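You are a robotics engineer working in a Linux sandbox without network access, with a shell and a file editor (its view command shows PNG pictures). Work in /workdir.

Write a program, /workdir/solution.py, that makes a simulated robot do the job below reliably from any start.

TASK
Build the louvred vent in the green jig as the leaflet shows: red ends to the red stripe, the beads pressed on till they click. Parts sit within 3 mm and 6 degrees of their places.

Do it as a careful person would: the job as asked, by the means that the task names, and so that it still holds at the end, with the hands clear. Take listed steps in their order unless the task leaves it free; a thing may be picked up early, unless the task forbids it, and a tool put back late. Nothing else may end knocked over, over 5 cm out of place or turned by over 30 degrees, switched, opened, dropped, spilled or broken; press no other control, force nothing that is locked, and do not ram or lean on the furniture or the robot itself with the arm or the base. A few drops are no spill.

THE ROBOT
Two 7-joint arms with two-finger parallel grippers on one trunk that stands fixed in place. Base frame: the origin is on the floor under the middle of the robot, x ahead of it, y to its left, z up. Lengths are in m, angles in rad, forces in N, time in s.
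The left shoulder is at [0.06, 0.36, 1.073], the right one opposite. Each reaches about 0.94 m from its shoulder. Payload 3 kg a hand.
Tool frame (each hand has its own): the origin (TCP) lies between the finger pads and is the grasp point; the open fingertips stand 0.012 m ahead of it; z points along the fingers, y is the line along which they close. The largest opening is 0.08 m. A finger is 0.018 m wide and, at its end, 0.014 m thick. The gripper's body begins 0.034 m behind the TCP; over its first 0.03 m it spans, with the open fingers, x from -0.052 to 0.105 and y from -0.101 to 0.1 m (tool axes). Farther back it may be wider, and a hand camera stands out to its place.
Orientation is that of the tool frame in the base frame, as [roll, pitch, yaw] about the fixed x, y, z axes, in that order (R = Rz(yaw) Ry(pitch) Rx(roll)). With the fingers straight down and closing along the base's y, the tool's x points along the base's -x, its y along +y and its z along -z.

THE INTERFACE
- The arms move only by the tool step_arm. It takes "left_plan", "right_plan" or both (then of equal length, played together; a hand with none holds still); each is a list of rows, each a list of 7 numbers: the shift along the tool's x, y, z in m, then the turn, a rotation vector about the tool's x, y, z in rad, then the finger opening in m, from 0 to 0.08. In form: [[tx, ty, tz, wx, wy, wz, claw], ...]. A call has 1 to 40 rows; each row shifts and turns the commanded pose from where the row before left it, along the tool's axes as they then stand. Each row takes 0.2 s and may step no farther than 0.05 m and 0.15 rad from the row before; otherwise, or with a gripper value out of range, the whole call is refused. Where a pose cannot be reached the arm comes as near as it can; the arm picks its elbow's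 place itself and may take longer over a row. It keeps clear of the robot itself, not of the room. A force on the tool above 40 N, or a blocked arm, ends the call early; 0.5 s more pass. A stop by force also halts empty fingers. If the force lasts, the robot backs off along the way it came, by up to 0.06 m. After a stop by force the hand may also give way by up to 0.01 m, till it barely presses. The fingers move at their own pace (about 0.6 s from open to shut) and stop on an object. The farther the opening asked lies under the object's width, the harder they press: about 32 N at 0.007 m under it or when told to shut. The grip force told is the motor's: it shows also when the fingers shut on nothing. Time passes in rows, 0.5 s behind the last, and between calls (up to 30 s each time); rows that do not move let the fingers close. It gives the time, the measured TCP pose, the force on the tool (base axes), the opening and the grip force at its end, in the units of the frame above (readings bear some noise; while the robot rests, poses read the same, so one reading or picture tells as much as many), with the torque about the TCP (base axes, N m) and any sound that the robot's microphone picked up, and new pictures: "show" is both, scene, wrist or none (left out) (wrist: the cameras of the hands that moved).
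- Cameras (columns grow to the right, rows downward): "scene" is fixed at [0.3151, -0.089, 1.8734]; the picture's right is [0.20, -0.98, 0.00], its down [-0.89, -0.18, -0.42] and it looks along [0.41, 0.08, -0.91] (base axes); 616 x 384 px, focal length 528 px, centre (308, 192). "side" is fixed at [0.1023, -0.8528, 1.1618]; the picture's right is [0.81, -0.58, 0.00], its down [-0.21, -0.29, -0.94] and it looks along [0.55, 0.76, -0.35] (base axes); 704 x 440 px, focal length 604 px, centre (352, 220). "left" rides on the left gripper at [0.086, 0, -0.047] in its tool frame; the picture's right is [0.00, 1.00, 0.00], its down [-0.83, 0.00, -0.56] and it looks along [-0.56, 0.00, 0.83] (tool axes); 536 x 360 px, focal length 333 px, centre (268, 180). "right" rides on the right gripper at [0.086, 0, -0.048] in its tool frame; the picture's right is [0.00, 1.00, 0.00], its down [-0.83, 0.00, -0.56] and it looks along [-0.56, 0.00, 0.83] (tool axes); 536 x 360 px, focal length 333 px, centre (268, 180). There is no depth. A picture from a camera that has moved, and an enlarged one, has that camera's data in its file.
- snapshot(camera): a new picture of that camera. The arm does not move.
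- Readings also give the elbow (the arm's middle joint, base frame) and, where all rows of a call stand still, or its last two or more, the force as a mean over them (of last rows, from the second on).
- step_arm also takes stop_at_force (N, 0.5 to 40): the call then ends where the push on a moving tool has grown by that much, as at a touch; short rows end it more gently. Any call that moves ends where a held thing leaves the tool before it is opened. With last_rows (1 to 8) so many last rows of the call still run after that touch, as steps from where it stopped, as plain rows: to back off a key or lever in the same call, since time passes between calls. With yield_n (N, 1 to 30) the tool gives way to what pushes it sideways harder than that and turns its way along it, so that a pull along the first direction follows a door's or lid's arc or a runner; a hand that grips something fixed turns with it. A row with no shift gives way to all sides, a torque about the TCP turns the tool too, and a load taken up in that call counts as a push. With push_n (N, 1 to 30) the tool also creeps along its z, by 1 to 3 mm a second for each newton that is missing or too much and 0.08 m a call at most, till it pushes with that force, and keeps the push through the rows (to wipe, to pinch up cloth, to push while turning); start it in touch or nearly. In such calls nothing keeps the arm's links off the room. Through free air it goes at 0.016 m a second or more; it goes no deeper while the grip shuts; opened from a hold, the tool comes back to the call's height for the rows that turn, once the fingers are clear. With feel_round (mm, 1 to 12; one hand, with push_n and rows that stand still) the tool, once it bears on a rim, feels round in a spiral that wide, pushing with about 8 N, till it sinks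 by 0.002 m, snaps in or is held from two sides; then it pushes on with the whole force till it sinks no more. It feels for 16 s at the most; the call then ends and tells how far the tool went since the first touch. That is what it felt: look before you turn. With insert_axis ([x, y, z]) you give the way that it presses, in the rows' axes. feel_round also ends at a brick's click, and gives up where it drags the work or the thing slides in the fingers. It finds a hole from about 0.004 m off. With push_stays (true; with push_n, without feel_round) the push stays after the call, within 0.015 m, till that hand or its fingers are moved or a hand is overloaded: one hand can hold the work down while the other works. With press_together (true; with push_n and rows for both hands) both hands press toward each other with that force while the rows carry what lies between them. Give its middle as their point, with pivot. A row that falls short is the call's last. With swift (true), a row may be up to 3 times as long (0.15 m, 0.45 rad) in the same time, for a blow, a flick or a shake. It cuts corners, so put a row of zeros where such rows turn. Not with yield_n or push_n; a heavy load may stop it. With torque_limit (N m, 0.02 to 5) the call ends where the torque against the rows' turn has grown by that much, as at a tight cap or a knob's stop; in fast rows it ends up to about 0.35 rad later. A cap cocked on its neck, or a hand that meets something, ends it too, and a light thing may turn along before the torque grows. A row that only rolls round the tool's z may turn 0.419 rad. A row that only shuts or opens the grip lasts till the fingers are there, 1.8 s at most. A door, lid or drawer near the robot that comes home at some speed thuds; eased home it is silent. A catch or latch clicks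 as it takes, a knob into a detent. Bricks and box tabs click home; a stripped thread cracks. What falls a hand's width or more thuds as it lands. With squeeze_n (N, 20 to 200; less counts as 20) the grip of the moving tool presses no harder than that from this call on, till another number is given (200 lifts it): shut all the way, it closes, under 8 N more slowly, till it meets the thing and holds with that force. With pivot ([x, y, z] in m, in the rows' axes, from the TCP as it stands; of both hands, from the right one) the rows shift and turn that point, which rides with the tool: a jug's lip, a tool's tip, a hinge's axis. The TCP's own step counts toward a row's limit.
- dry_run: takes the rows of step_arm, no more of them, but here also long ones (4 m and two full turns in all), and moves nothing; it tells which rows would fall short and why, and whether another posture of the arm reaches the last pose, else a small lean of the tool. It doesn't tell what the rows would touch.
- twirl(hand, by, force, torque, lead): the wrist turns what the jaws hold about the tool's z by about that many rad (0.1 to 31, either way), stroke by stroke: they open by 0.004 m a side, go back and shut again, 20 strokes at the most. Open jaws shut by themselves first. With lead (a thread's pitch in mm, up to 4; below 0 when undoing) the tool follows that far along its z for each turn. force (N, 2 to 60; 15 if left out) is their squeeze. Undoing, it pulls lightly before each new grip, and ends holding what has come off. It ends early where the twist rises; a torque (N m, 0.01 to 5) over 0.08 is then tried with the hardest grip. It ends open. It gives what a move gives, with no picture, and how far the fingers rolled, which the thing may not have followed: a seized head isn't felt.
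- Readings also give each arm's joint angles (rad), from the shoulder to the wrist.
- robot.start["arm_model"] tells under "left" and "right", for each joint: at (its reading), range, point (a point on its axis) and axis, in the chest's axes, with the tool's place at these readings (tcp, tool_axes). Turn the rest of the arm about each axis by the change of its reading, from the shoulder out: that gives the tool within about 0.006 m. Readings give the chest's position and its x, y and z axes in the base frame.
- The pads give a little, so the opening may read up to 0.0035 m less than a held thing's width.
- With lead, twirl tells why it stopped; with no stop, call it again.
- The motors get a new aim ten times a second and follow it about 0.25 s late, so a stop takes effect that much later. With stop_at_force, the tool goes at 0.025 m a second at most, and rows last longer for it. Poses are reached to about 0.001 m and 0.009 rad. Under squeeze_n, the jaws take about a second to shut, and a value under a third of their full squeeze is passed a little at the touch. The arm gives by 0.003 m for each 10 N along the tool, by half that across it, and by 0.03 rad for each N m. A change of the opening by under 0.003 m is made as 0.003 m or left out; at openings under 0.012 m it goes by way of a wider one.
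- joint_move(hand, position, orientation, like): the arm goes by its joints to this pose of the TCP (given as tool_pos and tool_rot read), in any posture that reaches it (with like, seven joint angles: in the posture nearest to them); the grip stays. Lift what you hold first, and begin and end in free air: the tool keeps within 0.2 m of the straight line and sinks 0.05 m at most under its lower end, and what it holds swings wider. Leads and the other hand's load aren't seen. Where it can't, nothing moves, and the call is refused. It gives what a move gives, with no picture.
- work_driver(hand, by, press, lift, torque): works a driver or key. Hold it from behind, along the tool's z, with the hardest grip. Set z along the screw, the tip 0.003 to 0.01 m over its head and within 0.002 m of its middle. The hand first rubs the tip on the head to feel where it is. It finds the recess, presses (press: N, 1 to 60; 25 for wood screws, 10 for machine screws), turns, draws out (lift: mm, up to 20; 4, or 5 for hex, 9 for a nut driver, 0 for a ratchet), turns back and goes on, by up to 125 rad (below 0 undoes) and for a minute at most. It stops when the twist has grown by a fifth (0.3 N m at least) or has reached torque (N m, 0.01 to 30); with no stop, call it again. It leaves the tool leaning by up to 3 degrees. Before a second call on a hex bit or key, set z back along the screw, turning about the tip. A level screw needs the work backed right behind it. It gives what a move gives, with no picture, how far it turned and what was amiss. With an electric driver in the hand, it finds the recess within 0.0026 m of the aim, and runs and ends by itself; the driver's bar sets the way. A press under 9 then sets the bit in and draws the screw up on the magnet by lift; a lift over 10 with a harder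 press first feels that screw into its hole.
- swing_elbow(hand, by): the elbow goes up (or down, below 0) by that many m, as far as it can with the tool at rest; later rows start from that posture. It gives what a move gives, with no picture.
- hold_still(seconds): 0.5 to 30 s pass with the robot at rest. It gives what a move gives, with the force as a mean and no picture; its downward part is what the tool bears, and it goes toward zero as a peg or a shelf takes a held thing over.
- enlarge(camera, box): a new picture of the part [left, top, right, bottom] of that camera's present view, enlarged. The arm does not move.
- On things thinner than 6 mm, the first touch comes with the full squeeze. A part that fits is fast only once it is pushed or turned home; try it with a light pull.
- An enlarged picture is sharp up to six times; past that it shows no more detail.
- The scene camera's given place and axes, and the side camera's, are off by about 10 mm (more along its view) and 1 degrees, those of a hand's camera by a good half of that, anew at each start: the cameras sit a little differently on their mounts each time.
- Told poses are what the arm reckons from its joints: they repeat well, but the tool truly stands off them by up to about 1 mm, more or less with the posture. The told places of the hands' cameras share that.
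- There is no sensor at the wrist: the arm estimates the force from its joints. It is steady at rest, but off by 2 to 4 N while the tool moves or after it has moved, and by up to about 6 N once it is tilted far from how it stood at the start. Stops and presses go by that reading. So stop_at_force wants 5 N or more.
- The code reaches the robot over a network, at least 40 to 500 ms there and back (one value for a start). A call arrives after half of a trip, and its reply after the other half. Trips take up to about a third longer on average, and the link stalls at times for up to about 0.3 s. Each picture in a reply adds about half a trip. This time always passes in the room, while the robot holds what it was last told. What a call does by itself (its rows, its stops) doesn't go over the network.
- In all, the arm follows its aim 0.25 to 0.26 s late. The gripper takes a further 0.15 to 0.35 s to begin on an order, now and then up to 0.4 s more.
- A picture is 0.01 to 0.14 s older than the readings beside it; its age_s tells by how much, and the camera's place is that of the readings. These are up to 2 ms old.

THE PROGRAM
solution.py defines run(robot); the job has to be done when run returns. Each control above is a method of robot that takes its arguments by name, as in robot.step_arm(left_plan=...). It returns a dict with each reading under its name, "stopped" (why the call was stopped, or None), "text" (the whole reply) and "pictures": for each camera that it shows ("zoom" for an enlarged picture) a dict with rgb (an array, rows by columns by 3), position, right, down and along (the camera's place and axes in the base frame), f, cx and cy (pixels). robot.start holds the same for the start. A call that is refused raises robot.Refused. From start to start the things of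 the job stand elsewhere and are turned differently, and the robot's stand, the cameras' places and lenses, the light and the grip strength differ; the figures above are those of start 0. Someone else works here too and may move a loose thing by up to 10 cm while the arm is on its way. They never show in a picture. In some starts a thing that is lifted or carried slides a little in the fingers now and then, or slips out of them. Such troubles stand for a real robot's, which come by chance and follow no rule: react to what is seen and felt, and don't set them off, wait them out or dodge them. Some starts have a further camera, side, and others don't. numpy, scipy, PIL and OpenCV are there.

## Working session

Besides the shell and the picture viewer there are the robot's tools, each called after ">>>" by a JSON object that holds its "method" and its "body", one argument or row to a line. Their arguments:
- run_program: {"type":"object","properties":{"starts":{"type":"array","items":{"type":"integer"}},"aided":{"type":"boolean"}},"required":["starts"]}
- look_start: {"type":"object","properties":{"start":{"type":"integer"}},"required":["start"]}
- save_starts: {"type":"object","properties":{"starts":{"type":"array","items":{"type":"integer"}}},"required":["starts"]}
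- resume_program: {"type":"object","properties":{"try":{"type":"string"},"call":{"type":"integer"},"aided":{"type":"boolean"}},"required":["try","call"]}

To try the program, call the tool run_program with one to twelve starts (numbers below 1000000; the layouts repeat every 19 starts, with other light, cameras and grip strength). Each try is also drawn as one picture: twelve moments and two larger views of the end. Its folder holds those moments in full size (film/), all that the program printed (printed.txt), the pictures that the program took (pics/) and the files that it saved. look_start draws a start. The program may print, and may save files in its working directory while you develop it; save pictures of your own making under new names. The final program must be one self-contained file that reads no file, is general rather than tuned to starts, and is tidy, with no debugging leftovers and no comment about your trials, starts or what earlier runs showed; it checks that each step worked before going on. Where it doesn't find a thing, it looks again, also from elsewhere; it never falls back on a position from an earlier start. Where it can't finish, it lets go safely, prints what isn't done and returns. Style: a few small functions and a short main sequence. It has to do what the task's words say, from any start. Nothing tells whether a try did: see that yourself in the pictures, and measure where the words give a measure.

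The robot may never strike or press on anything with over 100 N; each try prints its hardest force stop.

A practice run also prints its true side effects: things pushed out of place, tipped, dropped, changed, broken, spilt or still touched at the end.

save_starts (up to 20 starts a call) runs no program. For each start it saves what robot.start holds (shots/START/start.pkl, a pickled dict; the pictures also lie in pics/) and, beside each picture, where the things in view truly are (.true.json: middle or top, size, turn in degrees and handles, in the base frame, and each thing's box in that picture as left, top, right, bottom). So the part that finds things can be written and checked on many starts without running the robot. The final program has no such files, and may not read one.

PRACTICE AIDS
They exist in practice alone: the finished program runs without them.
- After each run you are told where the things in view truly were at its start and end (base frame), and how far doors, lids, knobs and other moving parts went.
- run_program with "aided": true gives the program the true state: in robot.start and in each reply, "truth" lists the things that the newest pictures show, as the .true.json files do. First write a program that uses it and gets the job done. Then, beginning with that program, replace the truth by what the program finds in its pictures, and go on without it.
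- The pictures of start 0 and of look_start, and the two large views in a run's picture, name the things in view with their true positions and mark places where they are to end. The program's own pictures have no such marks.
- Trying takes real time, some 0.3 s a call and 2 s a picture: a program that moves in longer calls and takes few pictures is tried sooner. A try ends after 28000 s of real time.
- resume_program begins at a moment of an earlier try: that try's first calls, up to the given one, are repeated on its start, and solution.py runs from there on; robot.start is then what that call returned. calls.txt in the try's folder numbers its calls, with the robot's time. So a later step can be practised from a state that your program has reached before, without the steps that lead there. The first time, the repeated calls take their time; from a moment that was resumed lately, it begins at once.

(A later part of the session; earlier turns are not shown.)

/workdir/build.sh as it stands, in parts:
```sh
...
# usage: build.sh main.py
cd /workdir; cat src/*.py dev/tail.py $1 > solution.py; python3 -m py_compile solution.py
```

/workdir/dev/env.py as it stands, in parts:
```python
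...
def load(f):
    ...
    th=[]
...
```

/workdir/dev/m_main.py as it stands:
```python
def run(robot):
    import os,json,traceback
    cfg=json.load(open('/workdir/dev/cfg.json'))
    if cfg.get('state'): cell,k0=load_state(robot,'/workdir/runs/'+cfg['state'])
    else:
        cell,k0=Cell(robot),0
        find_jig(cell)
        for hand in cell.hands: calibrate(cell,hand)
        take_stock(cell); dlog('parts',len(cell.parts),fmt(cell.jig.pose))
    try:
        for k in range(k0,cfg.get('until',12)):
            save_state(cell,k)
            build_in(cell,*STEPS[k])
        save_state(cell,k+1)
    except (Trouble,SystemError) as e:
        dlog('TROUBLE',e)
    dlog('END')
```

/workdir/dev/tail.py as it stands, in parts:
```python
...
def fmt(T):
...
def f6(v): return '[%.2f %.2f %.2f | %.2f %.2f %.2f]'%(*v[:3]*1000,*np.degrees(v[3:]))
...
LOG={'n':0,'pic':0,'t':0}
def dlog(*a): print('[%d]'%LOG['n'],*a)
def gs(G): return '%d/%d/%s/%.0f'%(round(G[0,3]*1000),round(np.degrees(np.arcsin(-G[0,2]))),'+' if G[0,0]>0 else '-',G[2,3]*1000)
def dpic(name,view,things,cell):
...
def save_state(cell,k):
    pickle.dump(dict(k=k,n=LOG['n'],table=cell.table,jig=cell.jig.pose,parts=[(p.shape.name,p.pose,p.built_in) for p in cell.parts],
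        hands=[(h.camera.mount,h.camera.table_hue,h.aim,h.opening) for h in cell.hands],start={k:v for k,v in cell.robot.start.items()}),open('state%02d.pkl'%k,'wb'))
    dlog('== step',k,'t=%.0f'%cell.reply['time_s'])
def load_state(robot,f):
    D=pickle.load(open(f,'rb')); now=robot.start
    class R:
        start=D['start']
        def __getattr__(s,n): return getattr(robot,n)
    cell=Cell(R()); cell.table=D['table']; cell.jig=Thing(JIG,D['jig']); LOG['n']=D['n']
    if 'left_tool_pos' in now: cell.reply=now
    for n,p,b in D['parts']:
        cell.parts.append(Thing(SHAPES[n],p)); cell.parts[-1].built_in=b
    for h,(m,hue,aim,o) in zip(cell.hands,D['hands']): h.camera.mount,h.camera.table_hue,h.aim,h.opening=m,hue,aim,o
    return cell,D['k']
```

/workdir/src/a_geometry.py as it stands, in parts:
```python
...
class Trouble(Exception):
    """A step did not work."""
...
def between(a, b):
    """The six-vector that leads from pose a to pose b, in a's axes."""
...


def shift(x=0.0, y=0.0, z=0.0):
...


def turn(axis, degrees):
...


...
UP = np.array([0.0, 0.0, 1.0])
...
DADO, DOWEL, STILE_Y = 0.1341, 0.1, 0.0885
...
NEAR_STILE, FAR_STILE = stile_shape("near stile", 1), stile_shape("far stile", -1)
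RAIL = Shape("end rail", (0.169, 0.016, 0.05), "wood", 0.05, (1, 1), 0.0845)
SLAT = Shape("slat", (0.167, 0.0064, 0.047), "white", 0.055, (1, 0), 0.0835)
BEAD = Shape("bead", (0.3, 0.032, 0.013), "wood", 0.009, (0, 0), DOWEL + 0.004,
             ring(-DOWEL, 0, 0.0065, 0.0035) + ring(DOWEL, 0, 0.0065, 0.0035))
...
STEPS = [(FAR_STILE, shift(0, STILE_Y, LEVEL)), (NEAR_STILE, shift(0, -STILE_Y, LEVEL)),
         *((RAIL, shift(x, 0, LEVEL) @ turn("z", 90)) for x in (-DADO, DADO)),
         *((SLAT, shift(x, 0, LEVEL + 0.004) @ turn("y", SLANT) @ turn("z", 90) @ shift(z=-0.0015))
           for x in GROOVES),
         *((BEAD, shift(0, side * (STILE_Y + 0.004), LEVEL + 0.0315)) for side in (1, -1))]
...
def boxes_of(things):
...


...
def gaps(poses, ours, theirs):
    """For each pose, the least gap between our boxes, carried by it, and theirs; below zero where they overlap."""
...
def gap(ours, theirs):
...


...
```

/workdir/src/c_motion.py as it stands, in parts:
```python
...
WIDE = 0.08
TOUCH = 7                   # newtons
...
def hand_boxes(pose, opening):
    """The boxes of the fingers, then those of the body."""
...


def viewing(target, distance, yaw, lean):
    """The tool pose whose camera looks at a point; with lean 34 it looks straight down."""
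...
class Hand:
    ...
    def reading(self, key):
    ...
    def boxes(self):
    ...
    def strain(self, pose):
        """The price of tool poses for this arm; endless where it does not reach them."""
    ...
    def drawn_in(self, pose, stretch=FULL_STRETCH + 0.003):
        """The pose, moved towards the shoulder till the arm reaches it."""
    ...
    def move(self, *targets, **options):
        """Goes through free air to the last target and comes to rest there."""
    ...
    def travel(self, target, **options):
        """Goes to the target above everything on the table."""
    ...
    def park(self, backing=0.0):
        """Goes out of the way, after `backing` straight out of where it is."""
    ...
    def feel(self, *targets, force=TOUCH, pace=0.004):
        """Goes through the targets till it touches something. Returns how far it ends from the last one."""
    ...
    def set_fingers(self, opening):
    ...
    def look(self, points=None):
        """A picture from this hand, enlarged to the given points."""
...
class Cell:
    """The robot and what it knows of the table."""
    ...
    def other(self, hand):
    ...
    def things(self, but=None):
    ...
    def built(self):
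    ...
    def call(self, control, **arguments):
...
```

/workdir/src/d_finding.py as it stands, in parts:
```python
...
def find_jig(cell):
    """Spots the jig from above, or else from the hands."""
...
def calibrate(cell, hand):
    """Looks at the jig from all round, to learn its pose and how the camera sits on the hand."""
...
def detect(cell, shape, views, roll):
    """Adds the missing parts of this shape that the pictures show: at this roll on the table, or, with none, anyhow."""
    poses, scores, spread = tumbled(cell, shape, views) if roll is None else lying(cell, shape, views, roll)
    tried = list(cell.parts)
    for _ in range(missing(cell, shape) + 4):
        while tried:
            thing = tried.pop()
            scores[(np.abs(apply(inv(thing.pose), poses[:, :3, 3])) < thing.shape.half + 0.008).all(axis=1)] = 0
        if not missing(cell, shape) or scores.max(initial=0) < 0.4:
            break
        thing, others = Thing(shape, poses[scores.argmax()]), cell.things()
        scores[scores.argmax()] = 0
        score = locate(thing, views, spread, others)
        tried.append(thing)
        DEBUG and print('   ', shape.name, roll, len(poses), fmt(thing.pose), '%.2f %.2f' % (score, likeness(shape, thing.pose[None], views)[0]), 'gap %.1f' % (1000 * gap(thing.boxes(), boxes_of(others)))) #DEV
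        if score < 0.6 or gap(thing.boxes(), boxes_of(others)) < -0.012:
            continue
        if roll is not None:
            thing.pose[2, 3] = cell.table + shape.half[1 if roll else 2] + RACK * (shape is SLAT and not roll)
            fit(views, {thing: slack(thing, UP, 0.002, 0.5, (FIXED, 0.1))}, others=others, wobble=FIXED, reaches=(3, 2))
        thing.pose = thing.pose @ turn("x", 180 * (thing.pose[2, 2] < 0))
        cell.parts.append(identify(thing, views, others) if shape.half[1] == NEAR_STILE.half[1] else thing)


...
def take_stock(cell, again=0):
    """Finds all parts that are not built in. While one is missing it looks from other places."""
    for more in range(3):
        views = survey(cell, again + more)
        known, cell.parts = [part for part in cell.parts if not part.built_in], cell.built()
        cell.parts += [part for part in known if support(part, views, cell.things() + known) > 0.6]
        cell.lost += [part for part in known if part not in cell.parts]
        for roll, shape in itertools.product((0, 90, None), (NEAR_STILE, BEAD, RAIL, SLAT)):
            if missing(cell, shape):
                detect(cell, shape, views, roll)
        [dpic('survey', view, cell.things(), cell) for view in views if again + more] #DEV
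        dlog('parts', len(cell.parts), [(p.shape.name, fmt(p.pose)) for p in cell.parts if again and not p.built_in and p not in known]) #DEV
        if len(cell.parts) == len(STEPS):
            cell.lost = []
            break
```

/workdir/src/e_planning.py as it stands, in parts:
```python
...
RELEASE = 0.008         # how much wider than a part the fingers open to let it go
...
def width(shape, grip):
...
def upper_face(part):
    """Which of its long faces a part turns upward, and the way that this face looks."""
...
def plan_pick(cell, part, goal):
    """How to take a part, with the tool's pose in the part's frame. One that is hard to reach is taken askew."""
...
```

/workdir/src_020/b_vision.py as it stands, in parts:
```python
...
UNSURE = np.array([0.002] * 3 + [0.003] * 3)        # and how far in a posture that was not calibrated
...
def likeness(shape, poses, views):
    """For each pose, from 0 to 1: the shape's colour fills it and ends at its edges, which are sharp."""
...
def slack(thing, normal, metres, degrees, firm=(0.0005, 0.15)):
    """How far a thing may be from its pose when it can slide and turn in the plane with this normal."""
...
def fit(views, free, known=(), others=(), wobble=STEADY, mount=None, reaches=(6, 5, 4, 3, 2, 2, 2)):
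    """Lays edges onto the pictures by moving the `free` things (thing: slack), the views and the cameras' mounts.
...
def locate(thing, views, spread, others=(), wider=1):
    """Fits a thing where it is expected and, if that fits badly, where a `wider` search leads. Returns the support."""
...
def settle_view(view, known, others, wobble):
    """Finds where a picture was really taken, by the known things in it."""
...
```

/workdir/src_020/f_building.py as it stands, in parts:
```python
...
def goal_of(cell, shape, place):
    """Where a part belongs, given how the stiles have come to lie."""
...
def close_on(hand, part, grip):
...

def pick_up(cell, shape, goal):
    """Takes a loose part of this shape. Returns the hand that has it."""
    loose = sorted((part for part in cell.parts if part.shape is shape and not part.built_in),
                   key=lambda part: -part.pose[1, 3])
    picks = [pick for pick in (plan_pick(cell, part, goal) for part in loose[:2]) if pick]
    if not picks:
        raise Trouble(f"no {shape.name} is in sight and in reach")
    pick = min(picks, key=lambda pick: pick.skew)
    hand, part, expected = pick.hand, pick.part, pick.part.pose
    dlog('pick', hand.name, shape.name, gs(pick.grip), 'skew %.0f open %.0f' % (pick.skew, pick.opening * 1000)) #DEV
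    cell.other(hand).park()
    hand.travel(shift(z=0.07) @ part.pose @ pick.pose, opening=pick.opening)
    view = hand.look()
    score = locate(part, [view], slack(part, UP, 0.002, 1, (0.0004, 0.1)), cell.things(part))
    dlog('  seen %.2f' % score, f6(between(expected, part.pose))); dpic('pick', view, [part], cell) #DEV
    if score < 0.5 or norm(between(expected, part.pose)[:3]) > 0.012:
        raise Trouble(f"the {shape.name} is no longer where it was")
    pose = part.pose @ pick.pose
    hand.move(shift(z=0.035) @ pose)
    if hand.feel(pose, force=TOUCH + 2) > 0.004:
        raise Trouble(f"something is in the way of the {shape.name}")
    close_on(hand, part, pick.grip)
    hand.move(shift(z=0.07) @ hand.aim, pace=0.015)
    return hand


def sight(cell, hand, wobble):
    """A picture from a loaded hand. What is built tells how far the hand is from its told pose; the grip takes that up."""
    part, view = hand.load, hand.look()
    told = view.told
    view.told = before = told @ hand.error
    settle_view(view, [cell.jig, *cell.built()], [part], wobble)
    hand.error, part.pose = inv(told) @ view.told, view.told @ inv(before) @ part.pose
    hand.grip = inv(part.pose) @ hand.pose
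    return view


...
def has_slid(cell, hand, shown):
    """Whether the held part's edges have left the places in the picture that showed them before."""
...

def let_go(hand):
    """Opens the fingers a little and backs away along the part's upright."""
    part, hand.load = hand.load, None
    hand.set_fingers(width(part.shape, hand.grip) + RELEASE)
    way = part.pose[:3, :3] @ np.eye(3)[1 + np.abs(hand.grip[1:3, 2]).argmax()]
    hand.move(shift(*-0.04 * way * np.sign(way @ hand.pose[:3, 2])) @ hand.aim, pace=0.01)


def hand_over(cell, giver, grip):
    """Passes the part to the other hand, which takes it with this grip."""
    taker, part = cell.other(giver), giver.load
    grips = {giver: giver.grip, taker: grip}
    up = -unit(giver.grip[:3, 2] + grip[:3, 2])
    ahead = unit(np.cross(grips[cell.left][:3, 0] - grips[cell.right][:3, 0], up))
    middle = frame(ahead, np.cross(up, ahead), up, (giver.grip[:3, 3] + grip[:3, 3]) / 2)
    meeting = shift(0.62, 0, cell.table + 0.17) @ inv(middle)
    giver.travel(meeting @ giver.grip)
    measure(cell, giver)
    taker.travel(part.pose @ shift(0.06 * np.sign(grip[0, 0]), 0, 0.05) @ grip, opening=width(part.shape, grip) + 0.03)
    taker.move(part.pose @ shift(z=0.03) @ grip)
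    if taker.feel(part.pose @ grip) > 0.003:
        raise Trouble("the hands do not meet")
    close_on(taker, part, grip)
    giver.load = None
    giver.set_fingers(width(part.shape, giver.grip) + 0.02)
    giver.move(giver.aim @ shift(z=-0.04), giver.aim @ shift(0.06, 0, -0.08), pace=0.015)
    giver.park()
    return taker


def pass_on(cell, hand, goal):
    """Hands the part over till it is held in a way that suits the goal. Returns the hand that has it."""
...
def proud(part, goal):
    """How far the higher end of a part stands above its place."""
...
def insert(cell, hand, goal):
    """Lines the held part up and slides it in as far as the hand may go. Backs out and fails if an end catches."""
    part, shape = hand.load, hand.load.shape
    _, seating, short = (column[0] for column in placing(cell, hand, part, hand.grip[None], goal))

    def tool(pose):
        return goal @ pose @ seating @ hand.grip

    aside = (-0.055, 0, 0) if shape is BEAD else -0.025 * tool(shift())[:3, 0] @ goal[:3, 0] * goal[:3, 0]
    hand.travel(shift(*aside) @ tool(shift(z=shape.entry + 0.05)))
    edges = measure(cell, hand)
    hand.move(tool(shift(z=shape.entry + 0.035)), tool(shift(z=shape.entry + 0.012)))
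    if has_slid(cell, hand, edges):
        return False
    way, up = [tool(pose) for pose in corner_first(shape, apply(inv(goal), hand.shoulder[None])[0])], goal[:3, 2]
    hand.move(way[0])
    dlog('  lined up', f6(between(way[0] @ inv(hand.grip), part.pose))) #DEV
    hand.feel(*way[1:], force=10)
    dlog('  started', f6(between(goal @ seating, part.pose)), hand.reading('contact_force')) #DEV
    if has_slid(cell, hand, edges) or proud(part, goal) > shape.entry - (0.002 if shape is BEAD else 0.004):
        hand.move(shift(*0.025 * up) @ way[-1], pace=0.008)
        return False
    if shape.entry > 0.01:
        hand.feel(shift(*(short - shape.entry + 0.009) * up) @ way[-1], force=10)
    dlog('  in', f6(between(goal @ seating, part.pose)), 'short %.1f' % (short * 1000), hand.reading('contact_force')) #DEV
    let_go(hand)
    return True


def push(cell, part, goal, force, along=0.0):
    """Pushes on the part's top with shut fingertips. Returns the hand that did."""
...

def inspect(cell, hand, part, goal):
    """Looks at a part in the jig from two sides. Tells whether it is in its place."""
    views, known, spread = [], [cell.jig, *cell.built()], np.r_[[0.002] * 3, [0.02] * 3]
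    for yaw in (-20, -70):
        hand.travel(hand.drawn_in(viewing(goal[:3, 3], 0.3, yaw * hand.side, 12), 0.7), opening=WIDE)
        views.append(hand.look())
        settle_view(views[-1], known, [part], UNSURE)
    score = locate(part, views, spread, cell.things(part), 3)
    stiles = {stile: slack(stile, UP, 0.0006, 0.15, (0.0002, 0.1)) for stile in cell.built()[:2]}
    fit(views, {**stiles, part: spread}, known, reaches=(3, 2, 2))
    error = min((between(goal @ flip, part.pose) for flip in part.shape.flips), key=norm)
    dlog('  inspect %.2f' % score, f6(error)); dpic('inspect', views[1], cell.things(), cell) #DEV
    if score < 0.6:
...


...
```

```bash
cd /workdir; python3 - <<'E'
def sub(f,a,b,n=1):
    s=open(f).read(); assert s.count(a)>=1,(f,a); open(f,'w').write(s.replace(a,b) if n==0 else s.replace(a,b,n))
f='src/d_finding.py'
sub(f,"score = locate(thing, views, spread, others)\n","score = locate(thing, views, spread, others) + likeness(shape, thing.pose[None], views)[0]\n")
sub(f,"'%.2f %.2f' % (score, likeness(shape, thing.pose[None], views)[0])","'%.2f' % score")
sub(f,"if score < 0.6 or gap(","if score < 1.38 or gap(")
sub(f,"itertools.product((0, 90, None), (NEAR_STILE","itertools.product((0, 90, None) if cell.lost else (0, 90), (NEAR_STILE")
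f='src/f_building.py'
s=open(f).read()
i=s.index('def pick_up'); j=s.index('def sight(')
s=s[:i]+'''def pick_up(cell, shape, goal):
    """Takes a loose part of this shape; one that has gone astray comes first. Returns the hand that has it."""
    loose = sorted(cell.loose(shape), key=lambda part: -part.pose[1, 3])
    astray = [part for part in loose if part.pose[2, 2] < 0.98 or gap(part.boxes(), cell.jig.boxes()) < 0.005]
    picks = [pick for pick in (plan_pick(cell, part, goal) for part in astray or loose[:2]) if pick]
    if not picks:
        raise Trouble(f"no {shape.name} is in sight and in reach")
    pick = min(picks, key=lambda pick: pick.skew)
    hand, part, expected, up = pick.hand, pick.part, pick.part.pose, upper_face(pick.part)[1]
    dlog('pick', hand.name, shape.name, gs(pick.grip), 'skew %.0f open %.0f' % (pick.skew, pick.opening * 1000)) #DEV
    cell.other(hand).park()
    hand.travel(shift(*0.07 * up) @ part.pose @ pick.pose, opening=pick.opening)
    view = hand.look()
    score = locate(part, [view], slack(part, up, 0.002, 1, (0.0004, 0.1)), cell.things(part))
    dlog('  seen %.2f' % score, f6(between(expected, part.pose))); dpic('pick', view, [part], cell) #DEV
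    if score < 0.5 or norm(between(expected, part.pose)[:3]) > 0.012:
        part.pose = expected
        raise Trouble(f"the {shape.name} is no longer where it was")
    pose = part.pose @ pick.pose
    hand.move(shift(*0.035 * up) @ pose)
    if hand.feel(pose, force=TOUCH + 2) > 0.004:
        raise Trouble(f"something is in the way of the {shape.name}")
    close_on(hand, part, pick.grip)
    if shape is not SLAT:
        cell.cleared.append(expected[:3, 3])
    hand.move(shift(*0.07 * up) @ hand.aim, pace=0.015)
    return hand


'''+s[j:]
i=s.index('def let_go'); j=s.index('def hand_over')
s=s[:i]+'''def held_face(hand):
    """The turn from the held part's frame to one whose z is the face that the hand comes from."""
    return max((turn("x", 90 * face) for face in range(4)), key=lambda roll: -roll[:3, 2] @ hand.grip[:3, 2])


def let_go(hand):
    """Opens the fingers a little and backs away."""
    part, hand.load = hand.load, None
    hand.set_fingers(width(part.shape, hand.grip) + RELEASE)
    hand.move(shift(*0.04 * (part.pose @ held_face(hand))[:3, 2]) @ hand.aim, pace=0.01)


def put_down(cell, hand):
    """Lays the held part on a free spot between the jig and the places that parts were taken from."""
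    part, roll, jig = hand.load, held_face(hand), cell.jig.pose[:3, 3]
    hand.feel(shift(*0.05 * (part.pose @ roll)[:3, 2]) @ hand.aim, force=15)
    level = cell.table + np.abs(roll[:3, 2]) @ part.shape.half
    poses = np.array([shift(*(jig + share * (place - jig))[:2], level) @ turn("z", yaw) @ inv(roll)
                      for place in cell.cleared for share in np.linspace(0, 1, 11) for yaw in range(0, 360, 15)])
    room = gaps(poses, part.shape.boxes + hand_boxes(hand.grip, WIDE), boxes_of(cell.things(part)))
    pose = poses[(hand.strain(poses @ hand.grip) - 1000 * np.minimum(room, 0.02)).argmin()] @ hand.grip
    hand.travel(shift(z=0.08) @ pose)
    hand.feel(shift(z=-0.003) @ pose)
    let_go(hand)


'''+s[j:]
s=s.replace('''    hand.move(way[0])
''','''    hand.move(way[0])
    if norm(between(hand.pose, way[0])[:3]) > 0.002:
        return False
''')
s=s.replace('''    if has_slid(cell, hand, edges) or proud(part, goal) > shape.entry - (0.002 if shape is BEAD else 0.004):
        hand.move(shift(*0.025 * up) @ way[-1], pace=0.008)
        return False
    if shape.entry > 0.01:
        hand.feel(shift(*(short - shape.entry + 0.009) * up) @ way[-1], force=10)
''','''    going = not has_slid(cell, hand, edges) and proud(part, goal) < shape.entry - (0.002 if shape is BEAD else 0.004)
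    if going and shape.entry > 0.01:
        hand.feel(shift(*(short - shape.entry + 0.009) * up) @ way[-1], force=10)
        going = proud(part, goal) < shape.entry - 0.012
    if not going:
        hand.move(way[-1], shift(*0.025 * up) @ way[-1], pace=0.008)
        return False
''')
s=s.replace("hand.move(way[-1], shift(*0.025 * up) @ way[-1], pace=0.008)","hand.move(shift(*0.025 * up) @ way[-1], pace=0.008)")
i=s.index('def inspect')
s=s[:i]+'''def started(part, goal):
    """Whether a part is in line with its place and has entered it."""
    error = min((between(goal @ flip, part.pose) for flip in part.shape.flips), key=norm)
    return (abs(error[0]) < 0.01 and abs(error[1]) < 0.003 + 0.05 * error[2] and norm(error[3:]) < 0.12
            and proud(part, goal) < part.shape.entry - 0.003)


def inspect(cell, hand, part):
    """Looks at a part in the jig from two sides, to learn how it and the stiles lie."""
    views, known, spread = [], [cell.jig, *cell.built()], np.r_[[0.002] * 3, [0.02] * 3]
    if part.shape in (RAIL, SLAT):
        spread[0] = 0.0002
    for yaw in (-20, -70):
        hand.travel(hand.drawn_in(viewing(part.pose[:3, 3], 0.3, yaw * hand.side, 12), 0.7), opening=WIDE)
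        views.append(hand.look())
        settle_view(views[-1], known, [part], UNSURE)
    score = locate(part, views, spread, cell.things(part), 3)
    stiles = {stile: slack(stile, UP, 0.0006, 0.15, (0.0002, 0.1)) for stile in cell.built()[:2]}
    fit(views, {**stiles, part: spread}, known, reaches=(3, 2, 2))
    LOG['score'] = score; dpic('inspect', views[1], cell.things(), cell) #DEV
    if score < 0.6:
        raise Trouble(f"the {part.shape.name} is not where it was put")


def seat(cell, hand, part, goal):
    """Sees a part that has entered its place right down into it. Tells whether it is there."""
    for again in range(3):
        if again or proud(part, goal) > 0.008:
            hand = push(cell, part, goal, 8 + 4 * again)
        cell.other(hand).park()
        inspect(cell, hand, part)
        dlog('  inspect %.2f' % LOG['score'], f6(min((between(goal @ flip, part.pose) for flip in part.shape.flips), key=norm))) #DEV
        if not started(part, goal):
            break
        if proud(part, goal) < (0.004 if part.shape is BEAD else 0.0025):
            return True
    return False


def click_on(cell, bead, goal):
    """Presses a bead down, harder each time, till it has been heard to click."""
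    clicks = sum(part.shape is BEAD for part in cell.built())
    for force, along in ((22, 0), (33, 0), (33, -DOWEL / 2), (33, DOWEL / 2)):
        if cell.clicks <= clicks:
            push(cell, bead, goal, force, along)
    if cell.clicks <= clicks:
        raise Trouble("the bead does not click")


def fetch(cell, shape, goal):
    """Brings a part to its place and lets go of it there. Returns the hand and the part."""
    hand = pick_up(cell, shape, goal)
    part = hand.load
    for _ in range(5):
        hand = pass_on(cell, hand, goal)
        if insert(cell, hand, goal):
            return hand, part
    raise Trouble(f"the {shape.name} does not go in")


def build_in(cell, shape, place):
    """One step of the leaflet."""
    goal = goal_of(cell, shape, place)
    part = next((part for part in cell.loose(shape) if started(part, goal)), None)
    if not (part and seat(cell, cell.right if goal[1, 3] < 0 else cell.left, part, goal)):
        hand, part = fetch(cell, shape, goal)
        if not seat(cell, hand, part, goal):
            raise Trouble(f"the {shape.name} is not in its place")
    if shape is BEAD:
        click_on(cell, part, goal)
    if shape is SLAT:
        part.pose = goal
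    part.built_in = True
    cell.parts = [each for each in cell.parts if each is not part] + [part]


def clear_hands(cell):
    """Lays down what is held and takes both hands out of the way."""
    cell.call("hold_still", seconds=1)
    for hand in sorted(cell.hands, key=lambda hand: hand.load is not None):
        hand.aim = hand.pose
        if hand.load:
            put_down(cell, hand)
        else:
            hand.set_fingers(min(hand.reading("finger_gap") + RELEASE, WIDE))
        hand.park(backing=0.04)


def persist(cell, step, *arguments):
    """Does a step. After a mishap it frees the hands, looks the table over again and begins the step anew."""
    for again in range(6):
        try:
            if again:
                clear_hands(cell)
                take_stock(cell, again)
            return step(cell, *arguments)
        except Trouble as trouble:
            print(f"Trouble: {trouble}.")
    raise Trouble("the same step went wrong again and again")
'''
open(f,'w').write(s)
open('dev/m_main.py','w').write('''def run(robot):
    import os,json,traceback
    cfg=json.load(open('/workdir/dev/cfg.json'))
    try:
        if cfg.get('state'): cell,k0=load_state(robot,'/workdir/runs/'+cfg['state'])
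        else:
            cell,k0=Cell(robot),0
            find_jig(cell)
            for hand in cell.hands: calibrate(cell,hand)
            take_stock(cell); dlog('jig',fmt(cell.jig.pose))
        for k in range(k0,cfg.get('until',12)):
            save_state(cell,k)
            persist(cell,build_in,*STEPS[k])
        save_state(cell,k+1)
    except Exception as e:
        dlog('TROUBLE',traceback.format_exc())
    clear_hands(cell)
    dlog('END t=%.0f'%cell.reply['time_s'])
''')
s=open('dev/tail.py').read()
s=s.replace("hands=[(h.camera","cleared=cell.cleared,clicks=cell.clicks,hands=[(h.camera").replace("LOG['n']=D['n']\n","LOG['n']=D['n']; cell.cleared=D.get('cleared',[]); cell.clicks=D.get('clicks',0)\n")
open('dev/tail.py','w').write(s)
E
./build.sh dev/m_main.py
```

```text
(no output)
```

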